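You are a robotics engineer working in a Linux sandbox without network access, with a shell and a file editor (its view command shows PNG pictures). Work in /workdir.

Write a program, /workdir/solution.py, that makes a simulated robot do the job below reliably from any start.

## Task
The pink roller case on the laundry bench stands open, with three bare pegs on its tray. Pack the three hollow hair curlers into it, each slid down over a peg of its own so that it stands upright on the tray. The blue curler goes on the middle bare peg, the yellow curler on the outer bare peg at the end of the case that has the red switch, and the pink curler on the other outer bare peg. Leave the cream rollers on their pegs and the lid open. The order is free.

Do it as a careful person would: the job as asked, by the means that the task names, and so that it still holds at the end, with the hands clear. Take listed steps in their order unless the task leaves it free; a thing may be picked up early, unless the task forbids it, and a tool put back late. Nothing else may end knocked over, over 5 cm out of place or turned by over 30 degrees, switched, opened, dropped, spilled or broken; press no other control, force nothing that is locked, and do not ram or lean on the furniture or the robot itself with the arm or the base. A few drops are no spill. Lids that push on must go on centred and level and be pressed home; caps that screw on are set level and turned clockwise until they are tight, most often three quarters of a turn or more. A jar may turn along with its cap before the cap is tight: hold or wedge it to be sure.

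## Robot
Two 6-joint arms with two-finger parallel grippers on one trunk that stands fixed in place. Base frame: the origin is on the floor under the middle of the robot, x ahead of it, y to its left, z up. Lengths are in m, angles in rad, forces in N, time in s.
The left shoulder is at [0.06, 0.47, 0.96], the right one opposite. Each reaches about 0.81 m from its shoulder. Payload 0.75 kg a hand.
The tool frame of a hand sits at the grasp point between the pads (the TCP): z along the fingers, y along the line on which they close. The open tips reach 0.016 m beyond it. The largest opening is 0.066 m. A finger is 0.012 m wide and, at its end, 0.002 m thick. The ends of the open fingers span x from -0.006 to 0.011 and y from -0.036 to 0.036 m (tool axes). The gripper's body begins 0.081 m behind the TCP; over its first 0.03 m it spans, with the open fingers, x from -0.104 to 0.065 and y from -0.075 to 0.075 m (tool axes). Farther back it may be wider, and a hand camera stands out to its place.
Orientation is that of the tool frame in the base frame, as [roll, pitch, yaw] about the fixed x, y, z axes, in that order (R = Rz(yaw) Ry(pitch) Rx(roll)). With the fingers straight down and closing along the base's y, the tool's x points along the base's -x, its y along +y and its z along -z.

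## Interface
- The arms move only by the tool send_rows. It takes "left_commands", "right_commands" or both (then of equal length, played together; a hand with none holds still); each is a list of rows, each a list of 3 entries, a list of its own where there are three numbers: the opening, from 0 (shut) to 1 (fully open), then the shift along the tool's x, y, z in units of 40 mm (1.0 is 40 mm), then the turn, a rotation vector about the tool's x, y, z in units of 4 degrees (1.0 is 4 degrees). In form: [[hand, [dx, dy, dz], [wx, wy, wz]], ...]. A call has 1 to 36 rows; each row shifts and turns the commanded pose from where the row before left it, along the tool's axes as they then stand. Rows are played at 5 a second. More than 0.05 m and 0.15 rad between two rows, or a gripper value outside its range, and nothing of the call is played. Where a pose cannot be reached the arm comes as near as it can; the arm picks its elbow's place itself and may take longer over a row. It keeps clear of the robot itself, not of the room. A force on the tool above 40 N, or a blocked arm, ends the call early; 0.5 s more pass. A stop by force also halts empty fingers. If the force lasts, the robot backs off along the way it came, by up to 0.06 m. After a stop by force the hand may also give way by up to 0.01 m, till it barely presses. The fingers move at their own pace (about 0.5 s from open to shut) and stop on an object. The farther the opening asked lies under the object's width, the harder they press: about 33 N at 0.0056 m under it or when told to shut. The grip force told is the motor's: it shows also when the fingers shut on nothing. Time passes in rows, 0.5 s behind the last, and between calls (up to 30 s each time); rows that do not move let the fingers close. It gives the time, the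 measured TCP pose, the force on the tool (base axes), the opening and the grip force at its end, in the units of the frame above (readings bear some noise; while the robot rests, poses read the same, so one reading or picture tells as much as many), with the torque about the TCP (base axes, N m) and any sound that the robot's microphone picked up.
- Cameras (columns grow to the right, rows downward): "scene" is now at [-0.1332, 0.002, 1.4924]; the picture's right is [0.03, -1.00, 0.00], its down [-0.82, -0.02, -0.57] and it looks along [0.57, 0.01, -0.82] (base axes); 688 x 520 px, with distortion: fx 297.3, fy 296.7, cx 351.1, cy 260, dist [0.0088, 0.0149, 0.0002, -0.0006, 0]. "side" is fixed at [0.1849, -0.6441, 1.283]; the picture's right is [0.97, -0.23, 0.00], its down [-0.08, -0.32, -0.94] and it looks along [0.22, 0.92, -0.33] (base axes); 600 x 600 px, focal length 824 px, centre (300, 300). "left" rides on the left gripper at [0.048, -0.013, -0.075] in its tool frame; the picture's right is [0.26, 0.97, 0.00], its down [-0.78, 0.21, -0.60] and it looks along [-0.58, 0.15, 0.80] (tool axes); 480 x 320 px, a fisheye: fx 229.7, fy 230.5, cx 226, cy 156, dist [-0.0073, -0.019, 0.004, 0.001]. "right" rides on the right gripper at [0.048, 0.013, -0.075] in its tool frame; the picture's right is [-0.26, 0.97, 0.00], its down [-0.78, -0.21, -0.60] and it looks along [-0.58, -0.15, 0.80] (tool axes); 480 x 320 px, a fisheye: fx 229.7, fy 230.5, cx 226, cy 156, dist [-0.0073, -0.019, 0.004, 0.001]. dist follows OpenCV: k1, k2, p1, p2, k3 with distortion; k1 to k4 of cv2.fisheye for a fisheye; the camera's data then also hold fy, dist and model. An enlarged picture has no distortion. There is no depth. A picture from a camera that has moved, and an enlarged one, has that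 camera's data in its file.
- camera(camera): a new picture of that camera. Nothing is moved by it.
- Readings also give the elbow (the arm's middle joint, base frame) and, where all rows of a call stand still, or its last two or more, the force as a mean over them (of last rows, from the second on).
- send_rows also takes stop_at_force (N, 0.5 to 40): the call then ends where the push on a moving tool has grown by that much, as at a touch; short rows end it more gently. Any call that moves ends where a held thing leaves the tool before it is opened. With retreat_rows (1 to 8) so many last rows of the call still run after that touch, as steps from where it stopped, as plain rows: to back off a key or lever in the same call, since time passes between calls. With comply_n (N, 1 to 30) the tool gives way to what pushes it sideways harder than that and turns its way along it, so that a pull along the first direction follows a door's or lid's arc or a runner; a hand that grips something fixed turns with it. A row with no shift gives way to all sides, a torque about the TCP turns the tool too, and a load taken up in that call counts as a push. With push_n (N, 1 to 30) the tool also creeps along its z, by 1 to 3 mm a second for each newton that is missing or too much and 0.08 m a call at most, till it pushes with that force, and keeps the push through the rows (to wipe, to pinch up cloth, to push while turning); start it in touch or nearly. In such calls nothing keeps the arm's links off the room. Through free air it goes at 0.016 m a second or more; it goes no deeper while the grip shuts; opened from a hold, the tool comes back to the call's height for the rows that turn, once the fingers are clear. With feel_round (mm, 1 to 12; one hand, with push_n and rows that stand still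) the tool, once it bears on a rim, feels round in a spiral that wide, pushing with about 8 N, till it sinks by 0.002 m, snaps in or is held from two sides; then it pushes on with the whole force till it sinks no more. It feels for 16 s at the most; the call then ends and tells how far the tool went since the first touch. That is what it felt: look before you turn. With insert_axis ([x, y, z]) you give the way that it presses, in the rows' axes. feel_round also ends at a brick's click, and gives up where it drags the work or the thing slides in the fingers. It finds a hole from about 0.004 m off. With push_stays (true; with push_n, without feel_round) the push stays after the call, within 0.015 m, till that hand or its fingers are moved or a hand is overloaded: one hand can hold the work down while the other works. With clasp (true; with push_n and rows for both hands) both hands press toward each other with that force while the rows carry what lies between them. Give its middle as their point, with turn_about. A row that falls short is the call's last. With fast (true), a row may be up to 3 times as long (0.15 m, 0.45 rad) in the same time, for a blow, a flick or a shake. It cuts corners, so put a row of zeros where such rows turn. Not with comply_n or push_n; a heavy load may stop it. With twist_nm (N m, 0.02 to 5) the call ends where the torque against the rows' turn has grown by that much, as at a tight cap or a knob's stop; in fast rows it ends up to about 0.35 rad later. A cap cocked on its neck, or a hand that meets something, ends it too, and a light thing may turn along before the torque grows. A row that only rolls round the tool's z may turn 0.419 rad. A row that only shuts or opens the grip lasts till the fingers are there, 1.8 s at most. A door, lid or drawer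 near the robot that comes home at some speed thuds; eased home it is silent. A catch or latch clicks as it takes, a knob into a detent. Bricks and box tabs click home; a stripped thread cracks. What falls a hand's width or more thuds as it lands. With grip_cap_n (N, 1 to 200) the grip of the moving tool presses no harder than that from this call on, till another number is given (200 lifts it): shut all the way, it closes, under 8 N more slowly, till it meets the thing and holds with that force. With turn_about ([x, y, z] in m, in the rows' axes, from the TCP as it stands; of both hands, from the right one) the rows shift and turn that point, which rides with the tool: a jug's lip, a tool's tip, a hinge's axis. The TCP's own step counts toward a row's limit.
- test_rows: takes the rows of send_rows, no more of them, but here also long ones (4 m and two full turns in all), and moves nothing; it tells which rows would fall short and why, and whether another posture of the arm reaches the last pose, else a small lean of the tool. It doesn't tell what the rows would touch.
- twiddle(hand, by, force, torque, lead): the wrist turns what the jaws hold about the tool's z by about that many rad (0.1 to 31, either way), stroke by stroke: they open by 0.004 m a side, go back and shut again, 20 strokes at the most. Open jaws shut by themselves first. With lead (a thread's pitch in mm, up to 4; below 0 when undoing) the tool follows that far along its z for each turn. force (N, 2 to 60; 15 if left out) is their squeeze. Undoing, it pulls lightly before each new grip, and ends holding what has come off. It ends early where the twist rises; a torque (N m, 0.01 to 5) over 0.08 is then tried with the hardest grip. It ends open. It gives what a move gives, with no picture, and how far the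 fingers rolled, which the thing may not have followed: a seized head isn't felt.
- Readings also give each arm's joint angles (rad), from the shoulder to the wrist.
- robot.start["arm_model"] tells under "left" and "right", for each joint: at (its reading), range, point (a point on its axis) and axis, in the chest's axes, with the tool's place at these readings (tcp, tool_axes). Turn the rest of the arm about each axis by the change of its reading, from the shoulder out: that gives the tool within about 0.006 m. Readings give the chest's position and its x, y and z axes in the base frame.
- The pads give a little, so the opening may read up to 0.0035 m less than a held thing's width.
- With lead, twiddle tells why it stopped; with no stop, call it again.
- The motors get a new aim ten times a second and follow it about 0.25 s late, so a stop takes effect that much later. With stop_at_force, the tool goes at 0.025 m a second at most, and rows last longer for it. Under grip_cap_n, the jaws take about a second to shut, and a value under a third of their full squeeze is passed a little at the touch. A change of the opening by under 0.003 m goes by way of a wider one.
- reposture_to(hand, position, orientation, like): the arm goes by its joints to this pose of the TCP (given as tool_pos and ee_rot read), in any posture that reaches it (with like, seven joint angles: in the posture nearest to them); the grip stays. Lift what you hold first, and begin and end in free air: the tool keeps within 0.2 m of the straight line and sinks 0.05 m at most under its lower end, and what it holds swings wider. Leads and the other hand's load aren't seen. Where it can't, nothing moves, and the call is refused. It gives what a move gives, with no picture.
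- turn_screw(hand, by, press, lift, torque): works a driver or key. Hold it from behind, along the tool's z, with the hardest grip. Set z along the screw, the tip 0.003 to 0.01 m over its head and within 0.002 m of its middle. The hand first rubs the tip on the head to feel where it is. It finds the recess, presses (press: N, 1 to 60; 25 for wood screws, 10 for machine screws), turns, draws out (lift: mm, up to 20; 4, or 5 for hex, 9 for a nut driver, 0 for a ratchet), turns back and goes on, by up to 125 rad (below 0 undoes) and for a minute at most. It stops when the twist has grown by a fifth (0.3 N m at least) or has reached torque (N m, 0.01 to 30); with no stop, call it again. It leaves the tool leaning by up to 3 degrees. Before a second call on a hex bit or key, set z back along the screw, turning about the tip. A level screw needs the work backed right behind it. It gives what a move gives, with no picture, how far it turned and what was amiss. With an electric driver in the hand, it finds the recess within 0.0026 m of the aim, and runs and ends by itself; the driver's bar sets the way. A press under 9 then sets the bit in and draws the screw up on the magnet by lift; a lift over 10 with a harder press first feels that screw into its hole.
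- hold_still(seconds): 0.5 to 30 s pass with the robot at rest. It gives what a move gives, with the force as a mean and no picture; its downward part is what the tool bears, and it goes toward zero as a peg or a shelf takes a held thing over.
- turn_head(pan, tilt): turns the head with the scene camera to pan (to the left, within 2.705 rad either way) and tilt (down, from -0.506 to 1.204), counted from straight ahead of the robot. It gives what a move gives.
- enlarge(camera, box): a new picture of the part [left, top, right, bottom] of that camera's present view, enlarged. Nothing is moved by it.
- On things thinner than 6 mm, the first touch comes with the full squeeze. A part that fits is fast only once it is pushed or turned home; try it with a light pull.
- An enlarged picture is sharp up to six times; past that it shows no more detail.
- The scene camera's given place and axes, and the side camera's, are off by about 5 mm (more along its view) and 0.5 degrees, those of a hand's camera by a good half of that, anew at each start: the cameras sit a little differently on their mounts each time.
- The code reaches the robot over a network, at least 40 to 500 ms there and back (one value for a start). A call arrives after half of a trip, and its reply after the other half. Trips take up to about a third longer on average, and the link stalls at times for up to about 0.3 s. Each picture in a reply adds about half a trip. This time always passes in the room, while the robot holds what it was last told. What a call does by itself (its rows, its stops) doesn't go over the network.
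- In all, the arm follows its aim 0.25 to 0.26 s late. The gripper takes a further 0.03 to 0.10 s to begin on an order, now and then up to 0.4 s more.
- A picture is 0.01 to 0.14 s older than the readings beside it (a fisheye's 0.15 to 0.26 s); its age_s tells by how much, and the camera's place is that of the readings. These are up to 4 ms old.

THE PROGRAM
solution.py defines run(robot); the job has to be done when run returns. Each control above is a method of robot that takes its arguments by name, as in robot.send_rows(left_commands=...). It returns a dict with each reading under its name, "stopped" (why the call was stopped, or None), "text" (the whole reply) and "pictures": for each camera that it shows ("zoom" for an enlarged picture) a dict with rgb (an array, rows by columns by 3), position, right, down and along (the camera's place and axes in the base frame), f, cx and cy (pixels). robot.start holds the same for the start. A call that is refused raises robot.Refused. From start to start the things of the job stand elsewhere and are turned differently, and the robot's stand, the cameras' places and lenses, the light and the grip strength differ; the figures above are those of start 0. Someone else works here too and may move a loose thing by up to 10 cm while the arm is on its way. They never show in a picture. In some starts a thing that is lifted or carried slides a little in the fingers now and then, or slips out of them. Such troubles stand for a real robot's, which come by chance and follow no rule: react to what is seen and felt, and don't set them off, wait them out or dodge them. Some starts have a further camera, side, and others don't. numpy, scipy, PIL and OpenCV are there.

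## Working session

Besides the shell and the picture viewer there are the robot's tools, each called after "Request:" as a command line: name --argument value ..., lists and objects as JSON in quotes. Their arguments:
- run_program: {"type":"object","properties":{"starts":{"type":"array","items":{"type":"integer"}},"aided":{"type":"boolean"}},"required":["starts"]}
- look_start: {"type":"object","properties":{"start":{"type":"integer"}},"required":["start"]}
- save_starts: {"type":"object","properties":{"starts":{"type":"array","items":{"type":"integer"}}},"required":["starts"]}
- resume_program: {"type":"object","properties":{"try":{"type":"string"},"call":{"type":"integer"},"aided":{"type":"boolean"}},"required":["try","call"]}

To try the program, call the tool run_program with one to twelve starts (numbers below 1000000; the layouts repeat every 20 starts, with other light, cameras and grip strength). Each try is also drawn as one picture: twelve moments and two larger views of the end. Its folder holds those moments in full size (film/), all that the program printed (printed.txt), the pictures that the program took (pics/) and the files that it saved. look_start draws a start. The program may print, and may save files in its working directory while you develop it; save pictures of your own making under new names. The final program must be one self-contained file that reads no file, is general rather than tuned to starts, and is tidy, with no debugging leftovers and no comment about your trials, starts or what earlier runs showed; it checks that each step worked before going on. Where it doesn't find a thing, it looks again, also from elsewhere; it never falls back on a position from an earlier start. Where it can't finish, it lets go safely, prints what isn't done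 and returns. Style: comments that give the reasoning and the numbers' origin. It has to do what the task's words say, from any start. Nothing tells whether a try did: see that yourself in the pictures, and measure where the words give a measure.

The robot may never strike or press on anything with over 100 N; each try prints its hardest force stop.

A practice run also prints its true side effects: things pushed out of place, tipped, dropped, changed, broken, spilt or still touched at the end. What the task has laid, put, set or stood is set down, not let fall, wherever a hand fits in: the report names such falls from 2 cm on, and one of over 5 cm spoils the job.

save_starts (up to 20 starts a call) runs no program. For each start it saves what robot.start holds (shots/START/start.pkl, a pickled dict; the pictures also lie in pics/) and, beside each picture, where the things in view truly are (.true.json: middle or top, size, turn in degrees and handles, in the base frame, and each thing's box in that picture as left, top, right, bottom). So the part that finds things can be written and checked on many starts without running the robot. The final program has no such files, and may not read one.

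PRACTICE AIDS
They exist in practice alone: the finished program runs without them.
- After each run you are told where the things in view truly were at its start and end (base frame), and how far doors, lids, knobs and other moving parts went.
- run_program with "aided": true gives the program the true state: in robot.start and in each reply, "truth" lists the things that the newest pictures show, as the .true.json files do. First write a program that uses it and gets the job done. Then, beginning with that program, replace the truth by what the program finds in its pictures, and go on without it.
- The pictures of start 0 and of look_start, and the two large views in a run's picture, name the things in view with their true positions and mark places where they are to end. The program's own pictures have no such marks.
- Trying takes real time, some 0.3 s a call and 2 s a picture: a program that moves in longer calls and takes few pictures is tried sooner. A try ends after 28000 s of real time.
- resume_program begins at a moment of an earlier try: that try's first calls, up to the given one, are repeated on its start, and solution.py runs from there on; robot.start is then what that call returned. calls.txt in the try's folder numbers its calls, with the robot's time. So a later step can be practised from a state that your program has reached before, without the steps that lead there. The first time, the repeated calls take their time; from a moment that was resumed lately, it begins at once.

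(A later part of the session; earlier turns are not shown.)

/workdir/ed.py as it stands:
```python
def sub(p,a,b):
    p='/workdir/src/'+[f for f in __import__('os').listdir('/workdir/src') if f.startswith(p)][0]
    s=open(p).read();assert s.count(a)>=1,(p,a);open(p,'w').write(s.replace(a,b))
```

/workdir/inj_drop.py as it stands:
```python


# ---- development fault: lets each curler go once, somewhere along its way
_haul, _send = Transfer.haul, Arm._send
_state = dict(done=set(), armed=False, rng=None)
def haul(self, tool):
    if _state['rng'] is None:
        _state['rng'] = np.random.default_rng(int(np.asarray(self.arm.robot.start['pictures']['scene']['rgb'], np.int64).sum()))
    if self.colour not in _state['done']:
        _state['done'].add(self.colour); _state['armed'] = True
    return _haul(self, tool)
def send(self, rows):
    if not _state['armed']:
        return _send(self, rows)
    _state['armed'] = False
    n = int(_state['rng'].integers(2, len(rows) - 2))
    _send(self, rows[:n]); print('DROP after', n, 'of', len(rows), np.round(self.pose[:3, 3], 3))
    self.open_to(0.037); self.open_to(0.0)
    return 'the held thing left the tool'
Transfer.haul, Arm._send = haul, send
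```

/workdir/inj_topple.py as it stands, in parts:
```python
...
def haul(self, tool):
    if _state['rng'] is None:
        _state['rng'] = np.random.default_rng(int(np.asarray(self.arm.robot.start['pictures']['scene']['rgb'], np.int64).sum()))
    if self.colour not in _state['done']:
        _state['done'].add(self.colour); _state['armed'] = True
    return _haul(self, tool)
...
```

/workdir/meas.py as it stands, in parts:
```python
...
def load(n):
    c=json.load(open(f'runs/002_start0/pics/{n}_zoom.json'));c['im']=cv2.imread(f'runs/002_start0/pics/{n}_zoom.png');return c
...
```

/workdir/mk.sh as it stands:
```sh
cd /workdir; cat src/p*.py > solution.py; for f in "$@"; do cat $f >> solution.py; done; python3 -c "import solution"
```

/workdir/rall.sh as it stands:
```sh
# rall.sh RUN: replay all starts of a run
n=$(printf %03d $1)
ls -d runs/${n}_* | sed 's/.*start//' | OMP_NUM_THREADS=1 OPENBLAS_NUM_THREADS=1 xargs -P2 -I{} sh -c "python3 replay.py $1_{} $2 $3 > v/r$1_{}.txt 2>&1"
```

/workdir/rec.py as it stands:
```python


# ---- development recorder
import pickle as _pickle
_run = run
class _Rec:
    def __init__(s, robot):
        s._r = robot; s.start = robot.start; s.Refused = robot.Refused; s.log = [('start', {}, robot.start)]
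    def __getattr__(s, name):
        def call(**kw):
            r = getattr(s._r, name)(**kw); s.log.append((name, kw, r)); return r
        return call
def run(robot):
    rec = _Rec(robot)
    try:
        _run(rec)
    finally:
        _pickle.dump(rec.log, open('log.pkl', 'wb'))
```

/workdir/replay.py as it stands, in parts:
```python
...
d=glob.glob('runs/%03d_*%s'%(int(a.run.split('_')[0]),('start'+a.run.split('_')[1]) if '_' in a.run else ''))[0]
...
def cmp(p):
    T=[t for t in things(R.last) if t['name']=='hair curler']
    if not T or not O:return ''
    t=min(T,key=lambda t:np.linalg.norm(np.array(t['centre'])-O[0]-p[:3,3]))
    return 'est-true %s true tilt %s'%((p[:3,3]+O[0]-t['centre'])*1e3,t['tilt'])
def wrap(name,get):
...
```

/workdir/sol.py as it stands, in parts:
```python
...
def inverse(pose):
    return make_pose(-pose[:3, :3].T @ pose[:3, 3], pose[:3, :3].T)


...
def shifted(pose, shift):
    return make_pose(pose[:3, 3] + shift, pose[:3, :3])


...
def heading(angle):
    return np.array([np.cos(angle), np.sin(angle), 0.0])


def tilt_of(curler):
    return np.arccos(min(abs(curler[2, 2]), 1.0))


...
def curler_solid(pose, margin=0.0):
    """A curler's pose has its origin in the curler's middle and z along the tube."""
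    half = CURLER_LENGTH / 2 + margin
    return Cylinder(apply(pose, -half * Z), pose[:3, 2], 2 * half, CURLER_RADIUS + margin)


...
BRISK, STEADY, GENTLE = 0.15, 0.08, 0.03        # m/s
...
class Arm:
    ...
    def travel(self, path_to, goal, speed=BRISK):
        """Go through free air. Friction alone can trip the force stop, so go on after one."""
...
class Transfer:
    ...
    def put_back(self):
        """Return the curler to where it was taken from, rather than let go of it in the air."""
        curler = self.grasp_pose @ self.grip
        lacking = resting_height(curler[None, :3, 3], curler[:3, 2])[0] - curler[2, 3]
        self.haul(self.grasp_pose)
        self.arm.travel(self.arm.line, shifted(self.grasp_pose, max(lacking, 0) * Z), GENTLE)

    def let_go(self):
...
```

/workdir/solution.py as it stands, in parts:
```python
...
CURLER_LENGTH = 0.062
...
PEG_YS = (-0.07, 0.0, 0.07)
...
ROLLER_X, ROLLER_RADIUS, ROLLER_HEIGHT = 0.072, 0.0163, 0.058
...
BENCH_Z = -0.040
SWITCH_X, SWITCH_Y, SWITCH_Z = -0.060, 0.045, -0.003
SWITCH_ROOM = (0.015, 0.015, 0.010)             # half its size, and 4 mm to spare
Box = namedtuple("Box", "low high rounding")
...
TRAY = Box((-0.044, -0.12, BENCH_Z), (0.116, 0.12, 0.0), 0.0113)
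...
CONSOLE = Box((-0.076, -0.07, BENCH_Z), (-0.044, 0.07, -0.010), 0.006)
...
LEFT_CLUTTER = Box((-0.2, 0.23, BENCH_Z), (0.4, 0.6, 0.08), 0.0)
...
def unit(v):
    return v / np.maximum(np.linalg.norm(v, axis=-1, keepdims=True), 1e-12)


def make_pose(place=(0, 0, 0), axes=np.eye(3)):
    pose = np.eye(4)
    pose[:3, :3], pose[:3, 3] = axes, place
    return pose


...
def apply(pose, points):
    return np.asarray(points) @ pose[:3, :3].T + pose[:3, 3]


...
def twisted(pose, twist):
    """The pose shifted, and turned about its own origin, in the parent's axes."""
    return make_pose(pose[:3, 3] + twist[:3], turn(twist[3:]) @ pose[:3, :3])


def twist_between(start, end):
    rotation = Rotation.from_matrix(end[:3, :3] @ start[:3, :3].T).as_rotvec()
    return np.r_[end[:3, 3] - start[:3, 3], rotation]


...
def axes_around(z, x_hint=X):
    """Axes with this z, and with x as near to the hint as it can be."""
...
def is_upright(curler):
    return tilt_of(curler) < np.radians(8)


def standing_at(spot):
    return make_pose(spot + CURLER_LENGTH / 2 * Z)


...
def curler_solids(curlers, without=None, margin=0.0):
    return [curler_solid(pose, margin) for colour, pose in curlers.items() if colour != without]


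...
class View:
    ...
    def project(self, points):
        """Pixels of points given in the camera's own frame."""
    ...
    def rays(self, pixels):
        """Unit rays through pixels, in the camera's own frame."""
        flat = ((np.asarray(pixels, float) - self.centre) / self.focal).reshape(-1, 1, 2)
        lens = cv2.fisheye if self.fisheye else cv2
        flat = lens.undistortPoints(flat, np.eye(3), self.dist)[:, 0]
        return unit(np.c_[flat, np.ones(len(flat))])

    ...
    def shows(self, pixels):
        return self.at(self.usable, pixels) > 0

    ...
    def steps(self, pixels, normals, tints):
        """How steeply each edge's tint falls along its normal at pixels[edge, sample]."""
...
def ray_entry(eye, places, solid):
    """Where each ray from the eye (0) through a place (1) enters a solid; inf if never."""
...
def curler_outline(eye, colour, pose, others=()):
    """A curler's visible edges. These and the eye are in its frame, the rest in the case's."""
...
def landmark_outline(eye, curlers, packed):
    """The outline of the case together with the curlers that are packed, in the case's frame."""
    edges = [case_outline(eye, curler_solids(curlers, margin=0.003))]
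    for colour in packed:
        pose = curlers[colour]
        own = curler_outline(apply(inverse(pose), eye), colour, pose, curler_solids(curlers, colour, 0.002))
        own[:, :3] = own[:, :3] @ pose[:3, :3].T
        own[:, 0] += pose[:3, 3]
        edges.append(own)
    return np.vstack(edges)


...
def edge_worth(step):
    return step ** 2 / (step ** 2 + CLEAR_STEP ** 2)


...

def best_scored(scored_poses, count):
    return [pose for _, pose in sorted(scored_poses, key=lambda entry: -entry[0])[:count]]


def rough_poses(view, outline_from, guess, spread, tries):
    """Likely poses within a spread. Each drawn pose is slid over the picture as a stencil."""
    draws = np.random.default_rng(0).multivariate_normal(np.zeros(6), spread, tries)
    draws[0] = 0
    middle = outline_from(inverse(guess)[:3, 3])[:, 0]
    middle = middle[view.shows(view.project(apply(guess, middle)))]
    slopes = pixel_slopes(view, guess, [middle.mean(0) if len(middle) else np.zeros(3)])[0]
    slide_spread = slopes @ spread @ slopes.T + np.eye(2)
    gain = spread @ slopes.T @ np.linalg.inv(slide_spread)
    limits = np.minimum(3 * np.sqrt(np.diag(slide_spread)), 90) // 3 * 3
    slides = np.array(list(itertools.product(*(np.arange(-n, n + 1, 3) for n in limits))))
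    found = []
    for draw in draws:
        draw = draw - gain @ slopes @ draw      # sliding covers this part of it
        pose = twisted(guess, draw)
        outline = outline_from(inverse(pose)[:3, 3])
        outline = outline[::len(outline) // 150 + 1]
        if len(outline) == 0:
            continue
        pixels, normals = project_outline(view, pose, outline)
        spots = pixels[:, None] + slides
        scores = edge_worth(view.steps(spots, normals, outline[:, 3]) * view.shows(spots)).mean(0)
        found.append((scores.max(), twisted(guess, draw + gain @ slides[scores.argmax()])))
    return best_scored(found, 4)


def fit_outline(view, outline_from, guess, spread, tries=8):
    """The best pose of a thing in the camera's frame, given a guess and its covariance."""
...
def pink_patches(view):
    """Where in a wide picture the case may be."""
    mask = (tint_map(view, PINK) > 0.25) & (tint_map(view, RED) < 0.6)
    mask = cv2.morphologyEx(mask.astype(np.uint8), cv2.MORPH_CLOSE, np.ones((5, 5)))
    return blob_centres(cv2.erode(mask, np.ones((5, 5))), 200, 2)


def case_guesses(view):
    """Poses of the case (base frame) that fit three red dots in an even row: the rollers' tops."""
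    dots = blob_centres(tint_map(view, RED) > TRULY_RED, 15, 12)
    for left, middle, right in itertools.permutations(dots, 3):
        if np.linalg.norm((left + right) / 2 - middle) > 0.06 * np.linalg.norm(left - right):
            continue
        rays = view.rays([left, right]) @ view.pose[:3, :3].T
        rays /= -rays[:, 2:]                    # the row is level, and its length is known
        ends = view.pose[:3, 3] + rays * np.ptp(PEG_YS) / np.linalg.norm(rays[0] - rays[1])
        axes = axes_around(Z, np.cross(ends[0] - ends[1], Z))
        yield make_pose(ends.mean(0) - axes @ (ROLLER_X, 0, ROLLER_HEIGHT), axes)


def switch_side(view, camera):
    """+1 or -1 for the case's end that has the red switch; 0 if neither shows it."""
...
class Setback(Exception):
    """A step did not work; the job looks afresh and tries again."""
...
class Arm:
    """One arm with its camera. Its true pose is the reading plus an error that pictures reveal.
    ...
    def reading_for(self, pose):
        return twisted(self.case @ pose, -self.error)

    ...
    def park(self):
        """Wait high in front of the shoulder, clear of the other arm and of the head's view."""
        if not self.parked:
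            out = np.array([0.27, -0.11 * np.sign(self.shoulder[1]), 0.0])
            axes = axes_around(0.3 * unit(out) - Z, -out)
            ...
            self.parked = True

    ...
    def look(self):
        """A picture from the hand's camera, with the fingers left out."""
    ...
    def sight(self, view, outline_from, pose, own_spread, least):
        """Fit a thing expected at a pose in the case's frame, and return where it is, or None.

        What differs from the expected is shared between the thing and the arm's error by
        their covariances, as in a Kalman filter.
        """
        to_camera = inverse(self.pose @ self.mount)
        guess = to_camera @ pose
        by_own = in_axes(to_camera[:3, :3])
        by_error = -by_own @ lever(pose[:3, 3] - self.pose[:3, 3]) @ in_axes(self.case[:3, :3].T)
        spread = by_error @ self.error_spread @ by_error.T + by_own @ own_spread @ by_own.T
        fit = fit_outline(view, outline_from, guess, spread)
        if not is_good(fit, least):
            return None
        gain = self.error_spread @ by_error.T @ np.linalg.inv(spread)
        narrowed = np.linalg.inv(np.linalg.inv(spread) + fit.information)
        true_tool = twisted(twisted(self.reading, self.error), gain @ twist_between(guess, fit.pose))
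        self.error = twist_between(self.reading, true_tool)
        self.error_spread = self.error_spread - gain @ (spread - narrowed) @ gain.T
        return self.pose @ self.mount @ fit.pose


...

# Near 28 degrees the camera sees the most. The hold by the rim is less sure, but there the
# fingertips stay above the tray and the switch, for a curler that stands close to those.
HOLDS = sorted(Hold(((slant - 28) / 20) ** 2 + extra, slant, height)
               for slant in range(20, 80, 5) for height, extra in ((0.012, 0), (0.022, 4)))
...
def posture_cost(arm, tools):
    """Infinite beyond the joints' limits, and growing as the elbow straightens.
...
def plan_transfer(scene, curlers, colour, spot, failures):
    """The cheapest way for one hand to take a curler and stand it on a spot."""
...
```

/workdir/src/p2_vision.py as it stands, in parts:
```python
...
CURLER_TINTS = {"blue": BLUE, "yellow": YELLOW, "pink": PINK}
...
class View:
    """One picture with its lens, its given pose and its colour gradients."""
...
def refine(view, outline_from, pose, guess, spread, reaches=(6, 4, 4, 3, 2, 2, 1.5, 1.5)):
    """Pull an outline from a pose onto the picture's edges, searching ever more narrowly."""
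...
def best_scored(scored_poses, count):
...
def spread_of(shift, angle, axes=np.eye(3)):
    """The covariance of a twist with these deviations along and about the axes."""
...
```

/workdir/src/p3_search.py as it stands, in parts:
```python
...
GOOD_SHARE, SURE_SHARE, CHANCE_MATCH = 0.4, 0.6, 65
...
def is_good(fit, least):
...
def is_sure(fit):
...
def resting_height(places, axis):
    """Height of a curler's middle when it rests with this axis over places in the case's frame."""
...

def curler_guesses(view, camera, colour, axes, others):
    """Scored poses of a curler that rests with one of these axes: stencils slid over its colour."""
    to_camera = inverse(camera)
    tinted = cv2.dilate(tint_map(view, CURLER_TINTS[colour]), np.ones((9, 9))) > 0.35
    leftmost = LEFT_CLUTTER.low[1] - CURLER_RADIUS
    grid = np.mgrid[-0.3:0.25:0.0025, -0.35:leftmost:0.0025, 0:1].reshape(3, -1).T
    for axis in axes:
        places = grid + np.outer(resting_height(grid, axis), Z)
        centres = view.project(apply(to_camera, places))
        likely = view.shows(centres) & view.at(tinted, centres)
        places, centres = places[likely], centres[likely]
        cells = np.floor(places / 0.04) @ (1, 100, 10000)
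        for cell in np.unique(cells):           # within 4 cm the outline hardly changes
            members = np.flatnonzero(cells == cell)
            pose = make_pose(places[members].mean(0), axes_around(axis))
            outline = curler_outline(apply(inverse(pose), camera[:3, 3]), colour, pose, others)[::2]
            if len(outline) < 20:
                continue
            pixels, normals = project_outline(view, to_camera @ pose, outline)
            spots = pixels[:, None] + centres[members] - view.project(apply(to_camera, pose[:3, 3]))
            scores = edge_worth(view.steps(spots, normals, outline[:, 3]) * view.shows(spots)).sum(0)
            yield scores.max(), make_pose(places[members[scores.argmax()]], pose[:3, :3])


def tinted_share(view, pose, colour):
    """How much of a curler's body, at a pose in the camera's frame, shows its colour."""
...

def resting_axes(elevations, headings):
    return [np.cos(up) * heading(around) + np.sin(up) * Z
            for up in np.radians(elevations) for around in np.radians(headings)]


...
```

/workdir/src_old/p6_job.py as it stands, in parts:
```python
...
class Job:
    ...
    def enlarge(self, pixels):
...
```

```bash
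cd /workdir; timeout 570 sh rall.sh 11 -d; for s in 141 145 147 149; do echo == $s; grep -E " found |PLAN|again|DROP" v/r11_$s.txt | grep -v "not found" | awk '!/tilt [0-3] (1[0-9][0-9]|9[0-9])\//' | sed 's/est-true//; s/ case.*//; s/ fing.*//; s/np.float64//' | tr -s ' '| cut -c1-110 | head -32; done
```

```text
== 141
5 PLAN ('blue', 'right', (50, 0.012), (3.5), array([ 0.0, 0.0, 0.0])) 6.8s
8 found yellow [-124.2 -151.0 -9.0] tilt 0 71/93=0.77 tint 1.00 [ -0.2 -1.0 0.0] true tilt 0 
10 found yellow [-122.6 -156.8 -7.5] tilt 2 75/112=0.67 tint 1.00 [ 1.4 -6.8 1.5] true tilt 0 
DROP after 12 of 21 [ -0.0 -0.1 0.1]
Looking again: the blue curler is not in the
25 found pink [-119.9 -104.3 -8.8] tilt 1 75/154=0.49 tint 1.00 [ 0.1 0.7 0.2] true tilt 0 
26 found pink [-120.1 -104.3 -8.9] tilt 1 80/154=0.52 tint 1.00 [ -0.1 0.7 0.1] true tilt 0 
30 found pink [-66.3 19.1 2.1] tilt 89 60/119=0.51 tint 0.93 [ 53.7 124.1 11.1] true tilt 0 
33 found blue [-81.4 -115.0 -25.3] tilt 88 65/99=0.66 tint 0.70 [ 1.6 1.0 -0.3] true tilt 90
33 found pink [ 49.1 -127.0 40.4] tilt 54 73/119=0.61 tint 1.00 [132.1 -11.0 65.4] true tilt 90 
34 PLAN ('yellow', 'right', (40, 0.012), (2.0), array([ -0.0, -70.0, -0.0])) 4.9s
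Looking again: there is no longer room around the yellow curler.
42 found pink [-120.1 -104.4 -8.8] tilt 1 79/154=0.52 tint 1.00 [ -0.1 0.6 0.2] true tilt 0 
43 found pink [-120.1 -104.5 -8.9] tilt 0 78/154=0.51 tint 1.00 [ -0.1 0.5 0.1] true tilt 0 
45 found pink [-56.1 115.9 33.5] tilt 45 64/119=0.53 tint 0.67 [ 63.9 220.9 42.5] true tilt 0 
47 found pink [-75.5 -27.4 21.8] tilt 48 72/94=0.77 tint 1.00 [ 44.5 77.6 30.8] true tilt 0 
50 found blue [-81.1 -114.8 -25.6] tilt 88 67/119=0.56 tint 0.70 [ 1.9 1.2 -0.6] true tilt 90
52 found blue [-86.4 -117.0 -14.5] tilt 35 75/148=0.51 tint 1.00 [ -3.4 -1.0 10.5] true tilt 90
53 PLAN ('yellow', 'right', (35, 0.012), (2.1), array([ -0.0, -70.0, -0.0])) 4.5s
58 found pink [-121.7 -104.4 -9.3] tilt 0 69/82=0.83 tint 1.00 [ -1.7 0.6 -0.3] true tilt 0 
DROP after 11 of 20 [ -0.1 -0.1 0.1]
Looking again: the yellow curler is not in the
74 found pink [-119.8 -104.3 -8.8] tilt 1 81/154=0.53 tint 1.00 [ 0.2 0.7 0.2] true tilt 0 
75 found blue [-100.4 -135.4 -6.6] tilt 40 66/154=0.43 tint 1.00 [-18.4 -19.4 18.4] true tilt 90
75 found pink [-119.8 -103.7 -8.9] tilt 0 87/154=0.57 tint 1.00 [ 0.2 1.3 0.1] true tilt 0 
77 found pink [-56.4 115.9 33.2] tilt 46 65/119=0.54 tint 0.67 [ 24.6 221.9 13.2] true tilt 0 
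79 found pink [-66.2 18.6 2.0] tilt 89 59/119=0.50 tint 1.00 [ 14.8 124.6 -18.0] true tilt 0 
82 found blue [-82.8 -115.7 -24.6] tilt 88 75/115=0.66 tint 0.85 [ -0.8 0.3 0.4] true tilt 90
82 found pink [ 54.9 -123.4 36.0] tilt 54 70/119=0.59 tint 1.00 [135.9 -17.4 16.0] true tilt 0 
84 found pink [-120.1 -105.4 -8.6] tilt 1 72/139=0.52 tint 0.96 [ -0.1 -0.4 0.4] true tilt 0
85 PLAN ('pink', 'left', (35, 0.012), (1.9), array([ 0.0, 70.0, 0.0])) 5.5s
88 found yellow [-27.8 -113.7 -8.8] tilt 1 65/115=0.57 tint 0.93 [ 54.2 2.3 16.2] true tilt 90 
== 145
5 PLAN ('blue', 'left', (35, 0.012), (2.5), array([ 0.0, 0.0, 0.0])) 6.0s
DROP after 10 of 20 [ 0.0 -0.1 0.1]
Looking again: the blue curler is not in the
26 found blue [-37.7 -110.2 15.2] tilt 90 131/154=0.86 tint 1.00 [ -0.7 -0.2 0.2] true tilt 90
26 PLAN ('yellow', 'right', (45, 0.012), (2.4), array([ -0.0, -70.0, -0.0])) 4.9s
31 found pink [-122.5 -44.6 -8.8] tilt 0 66/100=0.67 tint 1.00 [ -0.5 -3.6 0.2] true tilt 0 
DROP after 12 of 19 [ -0.0 -0.1 0.1]
Looking again: the yellow curler is not in the
56 found blue [159.6 219.1 3.4] tilt 85 88/154=0.58 tint 1.00 [281.6 260.1 12.4] true tilt 0
57 PLAN ('yellow', 'right', (50, 0.012), (4.1), array([ -0.0, -70.0, -0.0])) 5.4s
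60 found pink [-123.8 -43.3 -9.2] tilt 1 69/88=0.79 tint 1.00 [ -1.8 -2.3 -0.2] true tilt 0 
62 found pink [-123.6 -44.2 -9.5] tilt 1 69/102=0.68 tint 1.00 [ -1.6 -3.2 -0.5] true tilt 0 
95 found blue [159.7 220.6 3.6] tilt 84 87/154=0.57 tint 1.00 [158.7 291.6 -27.4] true tilt 0
96 PLAN ('pink', 'left', (30, 0.012), (1.0), array([ 0.0, 70.0, 0.0])) 1.2s
DROP after 11 of 21 [ -0.1 -0.0 0.1]
Looking again: the pink curler is not in the
116 found pink [ 29.5 -102.7 22.1] tilt 82 57/123=0.47 tint 1.00 [ 28.5 -31.7 -8.9] true tilt 0 
117 found pink [ 39.4 -102.8 30.9] tilt 0 64/130=0.50 tint 1.00 [ 38.4 -31.8 -0.1] true tilt 0 
121 found pink [ 70.2 36.7 26.8] tilt 37 68/119=0.57 tint 1.00 [ 69.2 107.7 -4.2] true tilt 0 
124 found pink [ 55.4 -125.5 37.4] tilt 53 69/119=0.58 tint 1.00 [ 54.4 -54.5 6.4] true tilt 0 
126 found blue [163.0 220.6 2.8] tilt 86 85/154=0.55 tint 1.00 [162.0 291.6 -28.2] true tilt 0
126 found pink [-72.4 -22.8 6.2] tilt 88 62/100=0.62 tint 1.00 [-73.4 48.2 -24.8] true tilt 0 
127 PLAN ('pink', 'right', (20, 0.012), (7.2), array([-17.2, -155.1, -40.0])) 8.8s
Looking again: the pink curler is not where it was.
135 found blue [-166.4 170.8 -11.5] tilt 35 61/154=0.40 tint 0.67 [-167.4 241.8 -42.5] true tilt 0
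135 found pink [ 29.1 -102.7 22.2] tilt 82 56/123=0.46 tint 1.00 [ 28.1 -31.7 -8.8] true tilt 0 
136 found pink [ 34.3 -32.0 28.7] tilt 49 66/119=0.55 tint 1.00 [ 33.3 39.0 -2.3] true tilt 0 
138 found pink [ 31.2 124.0 44.4] tilt 35 54/133=0.40 tint 1.00 [ 30.2 195.0 13.4] true tilt 0 
140 found pink [ 73.6 35.4 27.3] tilt 41 70/119=0.59 tint 1.00 [ 72.6 106.4 -3.7] true tilt 0 
143 found pink [ 53.5 -127.5 39.0] tilt 54 71/119=0.60 tint 1.00 [ 52.5 -56.5 8.0] true tilt 0 
145 found blue [162.5 221.5 2.6] tilt 86 86/154=0.56 tint 1.00 [161.5 292.5 -28.4] true tilt 0
145 found pink [-72.0 -52.0 5.8] tilt 87 61/123=0.50 tint 1.00 [-73.0 19.0 -25.2] true tilt 0 
== 147
5 PLAN ('blue', 'right', (45, 0.012), (2.4), array([ 0.0, 0.0, 0.0])) 4.5s
8 found pink [-127.5 -43.4 -9.0] tilt 0 64/104=0.62 tint 0.52 [ 0.5 -2.4 0.0] true tilt 0 
DROP after 10 of 22 [ -0.0 -0.1 0.1]
Looking again: the blue curler is not in the
33 found blue [-139.6 66.3 -6.3] tilt 52 54/101=0.54 tint 1.00 [-11.6 107.3 2.7] true tilt 0
35 found blue [155.7 210.6 9.6] tilt 89 89/154=0.58 tint 1.00 [283.7 251.6 18.6] true tilt 0
36 PLAN ('yellow', 'right', (35, 0.012), (1.2), array([ -0.0, -70.0, -0.0])) 3.9s
39 found pink [-127.9 -43.4 -9.3] tilt 1 85/112=0.76 tint 1.00 [ 0.1 -2.4 -0.3] true tilt 0 
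DROP after 11 of 18 [ -0.1 -0.1 0.1]
Looking again: the yellow curler is not in the
59 found yellow [-84.4 -93.9 -25.3] tilt 89 95/154=0.62 tint 1.00 [ 1.6 0.1 -0.3] true tilt 90 
69 found blue [155.5 211.9 8.6] tilt 87 88/154=0.58 tint 1.00 [312.5 211.9 17.6] true tilt 0
70 PLAN ('pink', 'left', (30, 0.012), (1.0), array([ 0.0, 70.0, 0.0])) 3.5s
DROP after 13 of 21 [ -0.1 0.0 0.1]
Looking again: the pink curler is not in the
90 found yellow [-84.3 -94.0 -25.4] tilt 89 95/154=0.62 tint 1.00 [ 1.7 0.0 -0.4] true tilt 90 
90 found pink [ -6.8 84.4 29.2] tilt 50 50/123=0.41 tint 1.00 [ 79.2 178.4 54.2] true tilt 90 
91 found pink [-86.0 -51.9 21.4] tilt 41 58/119=0.49 tint 1.00 [ 0.0 42.1 46.4] true tilt 90 
93 found pink [ 28.5 134.4 41.5] tilt 27 49/119=0.41 tint 1.00 [114.5 228.4 66.5] true tilt 90 
95 found pink [-62.4 34.1 -3.8] tilt 86 62/117=0.54 tint 1.00 [ 23.6 128.1 21.2] true tilt 90 
98 found pink [ 31.9 -71.1 36.7] tilt 59 59/119=0.50 tint 1.00 [117.9 22.9 61.7] true tilt 90 
100 found blue [155.6 211.0 8.7] tilt 88 92/154=0.60 tint 1.00 [241.6 305.0 33.7] true tilt 90
100 found pink [-65.4 -39.3 4.1] tilt 89 56/114=0.49 tint 1.00 [ 20.6 54.7 29.1] true tilt 90 
101 PLAN None 17.1s
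== 149
5 PLAN ('pink', 'left', (35, 0.012), (2.1), array([ 0.0, 70.0, 0.0])) 7.2s
10 found yellow [-112.3 -138.9 -9.5] tilt 0 65/72=0.91 tint 1.00 [ 0.7 0.1 -0.5] true tilt 0 
DROP after 15 of 22 [ -0.0 0.0 0.1]
Looking again: the pink curler is not in the
25 found pink [ 29.5 28.2 15.4] tilt 87 81/119=0.68 tint 1.00 [ -0.5 0.2 0.4] true tilt 90 
25 PLAN ('yellow', 'left', (45, 0.012), (2.1), array([ -0.0, -70.0, -0.0])) 7.7s
DROP after 12 of 19 [ -0.0 -0.1 0.1]
Looking again: the yellow curler is not in the
45 found pink [ 29.5 28.2 15.4] tilt 87 82/119=0.69 tint 1.00 [ -0.5 0.2 0.4] true tilt 90 
56 PLAN ('blue', 'right', (55, 0.012), (6.0), array([ 0.0, 0.0, 0.0])) 2.6s
DROP after 11 of 22 [ -0.0 -0.1 0.1]
Looking again: the blue curler is not in the
77 found pink [ 29.6 28.2 15.4] tilt 87 82/119=0.69 tint 1.00 [ -0.4 0.2 0.4] true tilt 90 
87 found blue [155.6 211.0 10.4] tilt 89 87/154=0.57 tint 1.00 [125.6 183.0 -4.6] true tilt 90
87 found yellow [-214.4 3.2 -14.7] tilt 42 72/154=0.47 tint 1.00 [-244.4 -24.8 -29.7] true tilt 90 
88 PLAN ('yellow', 'left', (40, 0.012), (2.4), array([ -0.0, -70.0, -0.0])) 2.8s
Looking again: the yellow curler is not where it was.
96 found pink [ 29.6 28.2 15.4] tilt 87 82/119=0.68 tint 1.00 [ -0.4 0.2 0.4] true tilt 90 
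104 found yellow [-227.7 -84.9 -8.1] tilt 44 68/154=0.44 tint 0.96 [-257.7 -112.9 -23.1] true tilt 90 
106 found blue [155.1 210.7 9.9] tilt 88 89/154=0.58 tint 1.00 [125.1 182.7 -5.1] true tilt 90
107 PLAN ('yellow', 'left', (50, 0.012), (3.6), array([ -0.0, -70.0, -0.0])) 3.4s
Looking again: the yellow curler is not where it was.
115 found pink [ 28.7 28.5 15.3] tilt 90 86/119=0.72 tint 1.00 [ -1.3 0.5 0.3] true tilt 90 
123 found yellow [-232.6 -96.4 -8.1] tilt 56 49/119=0.41 tint 0.78 [-262.6 -124.4 -23.1] true tilt 90 
125 found blue [155.6 210.5 10.2] tilt 88 90/154=0.59 tint 1.00 [125.6 182.5 -4.8] true tilt 90
126 PLAN ('yellow', 'right', (45, 0.012), (3.4), array([ -0.0, -70.0, -0.0])) 2.4s
Looking again: the yellow curler is not where it was.
134 found pink [ 28.6 28.5 15.3] tilt 90 86/119=0.72 tint 1.00 [ -1.4 0.5 0.3] true tilt 90 
144 found blue [156.9 212.8 9.2] tilt 88 92/154=0.60 tint 1.00 [126.9 184.8 -5.8] true tilt 90
144 found yellow [-215.5 -11.1 -4.9] tilt 40 70/129=0.55 tint 1.00 [-245.5 -39.1 -19.9] true tilt 90 
145 PLAN ('yellow', 'left', (55, 0.012), (3.1), array([ -0.0, -70.0, -0.0])) 2.7s
Looking again: the yellow curler is not where it was.
```

```bash
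cd /workdir; python3 - <<'E'
from ed import sub
s=open('src/p3_search.py').read()
s=s[:s.index('def resting_axes')]+'''# Ways to rest: the axes to try, and how far a fit may turn from them.
STANDING = [Z], 0.02
LYING = [heading(angle) for angle in np.radians(range(0, 180, 12))], (0.1, 0.1, 0.15)


def find_curler(view, camera, colour, others, ways=(STANDING, LYING)):
    """The best fit, with its pose in the case's frame, of a curler that rests anywhere in view."""
    to_camera, best = inverse(camera), None
    for axes, angle in ways:
        spread = spread_of((0.01, 0.01, 0.001), angle, to_camera[:3, :3])
        for pose in best_scored(curler_guesses(view, camera, colour, axes, others), 6):
            outline = partial(curler_outline, colour=colour, pose=pose, others=others)
            fit = refine(view, outline, to_camera @ pose, to_camera @ pose, spread)
            # A thing of another size fits only by floating nearer or sinking farther away.
            if (is_good(fit, best.matched if best else CHANCE_MATCH)
                    and tinted_share(view, fit.pose, colour) > 0.5
                    and abs(gap_under(camera @ fit.pose)) < 0.005):
                best = fit._replace(pose=camera @ fit.pose)
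        if is_sure(best):
            break
    return best


'''
open('src/p3_search.py','w').write(s)
sub('p3',"""def curler_guesses(""",'''def gap_under(curler):
    return curler[2, 3] - resting_height(curler[None, :3, 3], curler[:3, 2])[0]


def curler_guesses(''')
sub('p7',"""        curler = self.grasp_pose @ self.grip
        lacking = resting_height(curler[None, :3, 3], curler[:3, 2])[0] - curler[2, 3]
        self.haul(self.grasp_pose)
        self.arm.travel(self.arm.line, shifted(self.grasp_pose, max(lacking, 0) * Z), GENTLE)
""","""        sunk = max(-gap_under(self.grasp_pose @ self.grip), 0)      # by sliding in the fingers
        self.haul(self.grasp_pose)
        self.arm.travel(self.arm.line, shifted(self.grasp_pose, sunk * Z), GENTLE)
""")
E
cat > t18.py <<'E'
from dev import *
from multiprocessing import Pool
def one(a):
    f,k=a;d=pickle.load(open(f,'rb'))[k];v=View(d['pic']);v.usable=d['usable'];out=[];fits={}
    for c in CURLER_TINTS:
        fit=find_curler(v,d['cam'],c,[curler_solid(x.pose) for x in fits.values() if is_sure(x)]);fits[c]=fit
        if fit:
            e=min([np.linalg.norm(t[0]-fit.pose[:3,3]) for t in d['truth']]+[1])
            out.append((f[3:-4],d['i'],'hand' if v.fisheye else 'head',c,e<.009,bool(is_sure(fit)),fit.pose[:3,3]*1e3,round(np.degrees(tilt_of(fit.pose))),round(fit.matched),round(fit.matched/fit.shown,2)))
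    return out
J=[(f,k) for f in sorted(glob.glob('v/f1[01]_*.pkl')) for k in range(len(pickle.load(open(f,'rb'))))]
print(len(J));R=sum(Pool(2).map(one,J,4),[])
print(Counter((r[2],bool(r[4]),r[5],r[7]>45) for r in R))
for r in R:
    if not r[4] or not r[5]: print(*r)
E
ls v/f*.pkl; export OMP_NUM_THREADS=1 OPENBLAS_NUM_THREADS=1; pkill -f replay.py; time python3 t18.py
```

```text
v/f10_117.pkl
v/f10_118.pkl
v/f11_145.pkl
v/f11_147.pkl
v/f11_149.pkl
v/fits3.pkl
147
Counter({('hand', True, True, False): 84, ('head', True, True, False): 77, ('head', True, True, True): 18, ('hand', True, True, True): 18, ('hand', True, False, False): 10, ('hand', True, False, True): 4, ('head', False, False, False): 2, ('head', True, False, True): 2})
10_117 79 hand yellow True False [-114.9 -144.2   -9.7] 1 85 0.56
10_118 41 hand yellow True False [-110.8 -170.6   -9.1] 1 80 0.52
11_145 29 hand yellow True False [-101.8 -161.2   -8.4] 1 85 0.55
11_145 56 hand yellow True False [ -74.6  -97.5   -9.0] 0 87 0.57
11_145 56 hand pink True False [-122.3  -42.1   -8.4] 1 91 0.59
11_145 88 hand pink True False [-122.4  -38.2   -9.9] 1 76 0.59
11_145 117 head pink False False [  39.2 -102.8   30.9] 0 65 0.49
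11_145 155 head pink False False [  39.6 -102.8   31.0] 0 66 0.5
11_147 35 hand pink True False [-127.6  -42.1   -8.6] 1 91 0.59
11_147 41 hand yellow True False [-109.1 -125.8   -9.4] 1 91 0.59
11_147 60 head yellow True False [ -84.2  -93.5  -25.0] 89 86 0.56
11_147 62 hand pink True False [-156.7    6.1  -10.1] 1 77 0.54
11_147 69 hand yellow True False [ -86.8  -93.2  -24.5] 83 65 0.57
11_147 69 hand pink True False [-156.2   -1.6   -8.9] 1 87 0.56
11_147 75 hand yellow True False [ -85.5  -96.3  -25.4] 87 83 0.54
11_147 91 head yellow True False [ -86.7  -94.1  -25.2] 90 87 0.56
11_147 98 hand yellow True False [ -89.5  -95.6  -24.7] 89 65 0.54
11_147 100 hand yellow True False [ -87.5  -93.1  -24.4] 82 67 0.58
real	2m29.575s
user	4m35.653s
sys	0m1.379s
```

```bash
cd /workdir; cat > src/p6_scene.py <<'E'
# ------------------------------------------------------------------ the scene

class Scene:
    """What is known of the case and the curlers, and the looking that finds it out."""

    def __init__(self, robot):
        self.robot = robot
        self.arms = [Arm(robot, side) for side in ("left", "right")]
        self.wide = None        # the head camera's latest whole picture
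        self.case = None        # the case's pose in the base frame
        self.pegs = {}          # colour: foot of its peg
        self.fixtures = []      # what the hands keep off, besides the case and the curlers
        self.curlers = {}       # colour: pose, of those that were found and are not held
        self.former_spots = {}  # colour: where it was first seen standing

    def is_packed(self, colour):
        """A curler that stands on the tray within 11 mm of a peg's middle must be around it."""
        if colour not in self.curlers or colour not in self.pegs:
            return False
        pose, goal = self.curlers[colour], standing_at(self.pegs[colour])
        return is_upright(pose) and np.linalg.norm(pose[:3, 3] - goal[:3, 3]) < 0.011

    def _enlarge(self, pixels):
        low = np.clip(np.min(pixels, axis=0), 0, self.wide.size - 20)
        high = np.clip(np.max(pixels, axis=0), low + 20, self.wide.size)
        box = [int(value) for value in (*low, *high)]
        return View(self.robot.enlarge(camera="scene", box=box)["pictures"]["zoom"])

    def _fit_case(self, view, guess):
        """Note where the case stands. Returns the camera's pose in its frame, or None."""
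        to_camera = inverse(view.pose)
        outline = partial(case_outline, others=curler_solids(self.curlers, margin=0.002))
        fit = fit_outline(view, outline, to_camera @ guess,
                          spread_of(0.008, (0.01, 0.01, 0.03), to_camera[:3, :3]))
        if not is_good(fit, 100):
            return None
        found = view.pose @ fit.pose
        self.case = make_pose(found[:3, 3], axes_around(Z, found[:3, 0]))       # it stands level
        for arm in self.arms:
            arm.case = self.case
        return inverse(fit.pose)

    def _find_case(self):
        """Look closely at each large pink patch, turning the head if need be."""
        self.curlers = {}
        for pan in (None, 0.0, 0.6, -0.6):
            if pan is not None:
                self.robot.turn_head(pan=pan, tilt=0.8)
            self.wide = View(self.robot.camera(camera="scene")["pictures"]["scene"])
            for patch in pink_patches(self.wide):
                half = self.wide.focal * (0.28, 0.21)   # twice the case's size, at arm's length
                view = self._enlarge([patch - half, patch + half])
                if any(self._fit_case(view, guess) is not None for guess in case_guesses(view)):
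                    return
        raise Setback("the roller case was not found")

    def _head_view(self, margin):
        """The case enlarged with this much of the bench around it, and the camera's pose."""
        corners = list(itertools.product((CONSOLE.low[0] - margin, ROLLER_X + margin),
                                         (TRAY.low[1] - margin, TRAY.high[1] + margin),
                                         (BENCH_Z, BENCH_Z + CURLER_LENGTH)))
        view = self._enlarge(self.wide.project(apply(inverse(self.wide.pose) @ self.case, corners)))
        camera = self._fit_case(view, self.case)
        if camera is None:
            self.case = None
            raise Setback("the roller case is no longer where it was")
        return view, camera

    def _views(self):
        """Pictures with their cameras' poses: from the head, wider from there, from the hands."""
        for margin in (0.11, 0.25):
            yield self._head_view(margin)
        for arm in self.arms:
            shoulder = apply(inverse(self.case), arm.shoulder)
            for y in (np.sign(shoulder[1]) * TRAY.high[1], 0.0):
                aim = np.array([-0.02, y, 0.0])
                ahead = unit((aim - shoulder) * (1, 1, 0))
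                # The camera looks 36 degrees ahead of the fingers, past their tips at the aim.
                tool = make_pose(aim - 0.16 * ahead + 0.15 * Z,
                                 axes_around(0.35 * ahead - Z, -ahead))
                if posture_cost(arm, [tool]) < np.inf:
                    arm.travel(arm.swing, arm.reading_for(tool))
                    view = arm.look()
                    if self.locate(arm, view):
                        yield view, arm.pose @ arm.mount
            arm.park()

    def _assign_pegs(self, side):
        """Yellow goes to the end with the switch, pink to the other end, blue between them."""
        outer = side * max(PEG_YS) * Y
        self.pegs = {"blue": np.zeros(3), "yellow": outer, "pink": -outer}
        switch = np.array([SWITCH_X, side * SWITCH_Y, SWITCH_Z])
        self.fixtures = [Box(switch - SWITCH_ROOM, switch + SWITCH_ROOM, 0.004), LEFT_CLUTTER]

    def locate(self, arm, view):
        """Correct the hand's place by the case in its picture. True if enough of that showed."""
        outline = partial(landmark_outline, curlers=self.curlers,
                          packed=[colour for colour in self.curlers if self.is_packed(colour)])
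        return arm.sight(view, outline, np.eye(4), np.zeros((6, 6)), least=50) is not None

    def park_arms(self):
        for arm in self.arms:
            arm.park()

    def survey(self):
        """Find the case and the curlers afresh, looking from more places while there is doubt."""
        self.park_arms()
        if self.case is None:
            self._find_case()
        fits = dict.fromkeys(CURLER_TINTS)
        for view, camera in self._views():
            if not self.pegs and (side := switch_side(view, camera)):
                self._assign_pegs(side)
            for colour, best in fits.items():
                if not is_sure(best):
                    others = [curler_solid(fit.pose) for fit in fits.values() if is_sure(fit)]
                    fit = find_curler(view, camera, colour, others)
                    if fit and (not best or is_sure(fit) or fit.matched > best.matched):
                        fits[colour] = fit
            self.curlers = {colour: fit.pose for colour, fit in fits.items() if fit}
            if self.pegs and all(map(is_sure, fits.values())):
                break
        self.park_arms()
        if not self.pegs:
            raise Setback("the red switch was not found")
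        for colour, pose in self.curlers.items():
            if is_upright(pose):
                self.former_spots.setdefault(colour, pose[:3, 3] - CURLER_LENGTH / 2 * Z)


E
sh mk.sh; awk 'length>100{print FILENAME": "FNR": "$0}' src/*.py; python3 -m pyflakes solution.py 2>&1 | head; python3 - <<'E'
import ast,re
s=open('/workdir/solution.py').read();t=ast.parse(s)
names=set()
for n in ast.walk(t):
    if isinstance(n,(ast.FunctionDef,ast.ClassDef)):names.add(n.name)
    if isinstance(n,ast.Name) and isinstance(n.ctx,ast.Store):names.add(n.id)
print('once:',[n for n in names if len(re.findall(r'\b'+n+r'\b',s))<2])
print([ (m.start(),repr(s[m.start()-4:m.start()])) for m in re.finditer(r'^# -----',s,re.M)])
E
cat > t19.py <<'E'
from dev import *
# does a reversed guess of the case ever pass?
for d in sorted(glob.glob('runs/0*[0-9]'))[4:]:
    try: L=pickle.load(open(d+'/log.pkl','rb'))
    except Exception: continue
    v=View([r for n,kw,r in L if n=='enlarge'][0]['pictures']['zoom']);tc=inverse(v.pose);o=[]
    for g in case_guesses(v):
        f=fit_outline(v,case_outline,tc@g,spread_of(0.008,(.01,.01,.03),tc[:3,:3]));o.append('%.2f%+d'%(f.matched/f.shown,switch_side(v,inverse(f.pose))))
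    print(','.join(o),end=' | ')
E
python3 t19.py
```

```text
src/p2_vision.py: 168:     return np.min([np.full(len(places), np.inf)] + [ray_entry(eye, places, s) for s in solids], axis=0)
src/p2_vision.py: 222:         own = curler_outline(apply(inverse(pose), eye), colour, pose, curler_solids(curlers, colour, 0.002))
src/p2_vision.py: 280:     slopes = (view.project(points[:, None] + 1e-5 * np.eye(3)) - view.project(points)[:, None]) / 1e-5
src/p3_search.py: 95:             scores = edge_worth(view.steps(spots, normals, outline[:, 3]) * view.shows(spots)).sum(0)
src/p4_arm.py: 79:         bend = np.arccos(np.clip((wrist @ wrist - upper ** 2 - fore ** 2) / (2 * upper * fore), -1, 1))
src/p4_arm.py: 134:         self.error_spread = self.error_spread + spread_of(0.001 + 0.004 * drift, 0.003 + 0.015 * drift)
src/p4_arm.py: 188:             fit = fit_outline(view, finger_outline, guess, about @ spread_of(0.003, 0.005) @ about.T)
src/p4_arm.py: 211:         true_tool = twisted(twisted(self.reading, self.error), gain @ twist_between(guess, fit.pose))
src/p5_plan.py: 12: Hold = namedtuple("Hold", "cost slant height")  # degrees off the curler's axis; pads above its middle
src/p5_plan.py: 42:     """The tool brought so far to the front that the hand can turn freely without meeting the lid."""
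src/p5_plan.py: 131:         cost = hold.cost + failures[colour, arm.side, hold] ** 2        # vary what has failed before
src/p5_plan.py: 157:     for colour, spot in itertools.product(waiting, [*scene.pegs.values(), *scene.former_spots.values()]):
src/p5_plan.py: 160:         if first.cost + plan_transfer(scene, then, colour, scene.pegs[colour], failures).cost < np.inf:
python3.13: No module named pyflakes
once: []
[(752, "'on\\n\\n'"), (2323, "')\\n\\n\\n'"), (4456, "']\\n\\n\\n'"), (9128, "')\\n\\n\\n'"), (16608, "')\\n\\n\\n'"), (22744, "'T\\n\\n\\n'"), (29167, "'t\\n\\n\\n'"), (40186, "'e\\n\\n\\n'"), (48216, "'e\\n\\n\\n'"), (54887, "')\\n\\n\\n'")]
0.71-1,0.32+0 | 0.70-1,0.33+0 | 0.71-1,0.30+0 | 0.70-1,0.34+0 | 0.72-1,0.20+0 | 0.72-1,0.29+0 | 0.70-1,0.32+0 | 0.71-1,0.27+0 | 0.70-1,0.28+0 | 0.72-1,0.29+0 | 0.72-1,0.31+0 | 0.74-1,0.28+0 | 0.69-1,0.22+0 | 0.70-1,0.32+0 | 0.72-1,0.22+0 | 0.69-1,0.28+0 | 0.68-1,0.29+0 | 0.72-1,0.32+0 | 0.71-1,0.28+0 | 0.72-1,0.33+0 | 0.71-1,0.28+0 | 0.71-1,0.23+0 | 0.71-1,0.30+0 | 0.70-1,0.30+0 | 0.73-1,0.31+0 | 0.69-1,0.27+0 | 0.71-1,0.30+0 | 0.68-1,0.25+0 | 0.71-1,0.32+0 | 0.70-1,0.32+0 | 0.72-1,0.33+0 | 0.72-1,0.32+0 | 0.72-1,0.34+0 | 0.71-1,0.33+0 | 0.70-1,0.27+0 | 0.72-1,0.32+0 | 0.71-1,0.35+0 | 0.71-1,0.25+0 | 0.71-1,0.26+0 | 0.73-1,0.28+0 | 0.33+0,0.71-1 | 0.71-1,0.26+0 | 0.72-1,0.29+0 | 
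```

```bash
cd /workdir; ls -la src solution.py; grep -n "_assign_pegs\|park_arms" src/*.py; python3 - <<'E'
from ed import sub
sub('p3',"""        yield make_pose(ends.mean(0) - axes @ (ROLLER_X, 0, ROLLER_HEIGHT), axes)
""","""        if axes[:, 0] @ rays.mean(0) > 0:       # from behind, the lid would be in the way
            yield make_pose(ends.mean(0) - axes @ (ROLLER_X, 0, ROLLER_HEIGHT), axes)
""")
sub('p2',"""    return np.min([np.full(len(places), np.inf)] + [ray_entry(eye, places, s) for s in solids], axis=0)
""","""    never = np.full(len(places), np.inf)
    return np.min([never] + [ray_entry(eye, places, solid) for solid in solids], axis=0)
""")
sub('p2',"""        pose = curlers[colour]
        own = curler_outline(apply(inverse(pose), eye), colour, pose, curler_solids(curlers, colour, 0.002))
""","""        pose, others = curlers[colour], curler_solids(curlers, colour, 0.002)
        own = curler_outline(apply(inverse(pose), eye), colour, pose, others)
""")
sub('p2',"""    slopes = (view.project(points[:, None] + 1e-5 * np.eye(3)) - view.project(points)[:, None]) / 1e-5
    slopes = slopes.transpose(0, 2, 1)
""","""    moved = view.project(points[:, None] + 1e-5 * np.eye(3)) - view.project(points)[:, None]
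    slopes = moved.transpose(0, 2, 1) / 1e-5
""")
sub('p3',"""            scores = edge_worth(view.steps(spots, normals, outline[:, 3]) * view.shows(spots)).sum(0)
""","""            scores = stencil_scores(view, spots, normals, outline)
""")
sub('p2',"""        spots = pixels[:, None] + slides
        scores = edge_worth(view.steps(spots, normals, outline[:, 3]) * view.shows(spots)).mean(0)
""","""        scores = stencil_scores(view, pixels[:, None] + slides, normals, outline) / len(outline)
""")
sub('p2',"def best_scored(",'''def stencil_scores(view, spots, normals, outline):
    """How many of an outline's points lie on edges, for each placing in spots[point, placing]."""
    return edge_worth(view.steps(spots, normals, outline[:, 3]) * view.shows(spots)).sum(0)


def best_scored(''')
sub('p4',"""        bend = np.arccos(np.clip((wrist @ wrist - upper ** 2 - fore ** 2) / (2 * upper * fore), -1, 1))
""","""        cosine = (wrist @ wrist - upper ** 2 - fore ** 2) / (2 * upper * fore)
        bend = np.arccos(np.clip(cosine, -1, 1))
""")
sub('p4',"self.error_spread = self.error_spread + spread_of(","self.error_spread += spread_of(")
sub('p4',"self.error_spread = self.error_spread - gain","self.error_spread -= gain")
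sub('p4',"""            fit = fit_outline(view, finger_outline, guess, about @ spread_of(0.003, 0.005) @ about.T)
            if fit.matched > 0.6 * fit.shown:
""","""            spread = about @ spread_of(0.003, 0.005) @ about.T
            fit = fit_outline(view, finger_outline, guess, spread)
            if is_sure(fit):
""")
sub('p4',"""        true_tool = twisted(twisted(self.reading, self.error), gain @ twist_between(guess, fit.pose))
""","""        correction = gain @ twist_between(guess, fit.pose)
        true_tool = twisted(twisted(self.reading, self.error), correction)
""")
sub('p5',"""Hold = namedtuple("Hold", "cost slant height")  # degrees off the curler's axis; pads above its middle
""","""Hold = namedtuple("Hold", "cost slant height")
""")
sub('p5',"""# Near 28 degrees the camera sees the most. The hold by the rim is less sure, but there the
# fingertips stay above the tray and the switch, for a curler that stands close to those.
""","""# The slant is in degrees off the curler's axis; near 28 the camera sees the most. The height is
# that of the pads above the curler's middle. The hold by the rim is less sure, but there the
# fingertips stay above the tray and the switch, for a curler that stands close to those.
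""")
sub('p5','"""The tool brought so far to the front that the hand can turn freely without meeting the lid."""','"""The tool brought so far to the front that the hand can turn without meeting the lid."""')
sub('p5',"** 2        # vary what has failed before","** 2        # vary what has failed")
sub('p5',"""    for colour, spot in itertools.product(waiting, [*scene.pegs.values(), *scene.former_spots.values()]):
        first = plan_transfer(scene, scene.curlers, colour, spot, failures)
        then = {**scene.curlers, colour: standing_at(spot)}
        if first.cost + plan_transfer(scene, then, colour, scene.pegs[colour], failures).cost < np.inf:
""","""    spots = [*scene.pegs.values(), *scene.former_spots.values()]
    for colour, spot in itertools.product(waiting, spots):
        first = plan_transfer(scene, scene.curlers, colour, spot, failures)
        moved = {**scene.curlers, colour: standing_at(spot)}
        second = plan_transfer(scene, moved, colour, scene.pegs[colour], failures)
        if first.cost + second.cost < np.inf:
""")
E
awk 'length>100{print FILENAME": "FNR": "$0}' src/*.py; sh mk.sh inj_drop.py rec.py && echo built
```

```text
-rw-r--r-- 1 agent agent 65233 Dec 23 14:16 solution.py

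src:
total 84
drwxr-xr-x 2 agent agent  4096 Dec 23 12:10 .
drwxr-xr-x 9 agent agent  4096 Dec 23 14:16 ..
-rw-r--r-- 1 agent agent  4456 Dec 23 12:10 p1_geom.py
-rw-r--r-- 1 agent agent 18288 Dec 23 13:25 p2_vision.py
-rw-r--r-- 1 agent agent  6423 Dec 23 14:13 p3_search.py
-rw-r--r-- 1 agent agent 11019 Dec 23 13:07 p4_arm.py
-rw-r--r-- 1 agent agent  8030 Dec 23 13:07 p5_plan.py
-rw-r--r-- 1 agent agent  6671 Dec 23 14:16 p6_scene.py
-rw-r--r-- 1 agent agent 10346 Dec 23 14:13 p7_job.py
src/p6_scene.py:88:    def _assign_pegs(self, side):
src/p6_scene.py:101:    def park_arms(self):
src/p6_scene.py:107:        self.park_arms()
src/p6_scene.py:113:                self._assign_pegs(side)
src/p6_scene.py:123:        self.park_arms()
built
```

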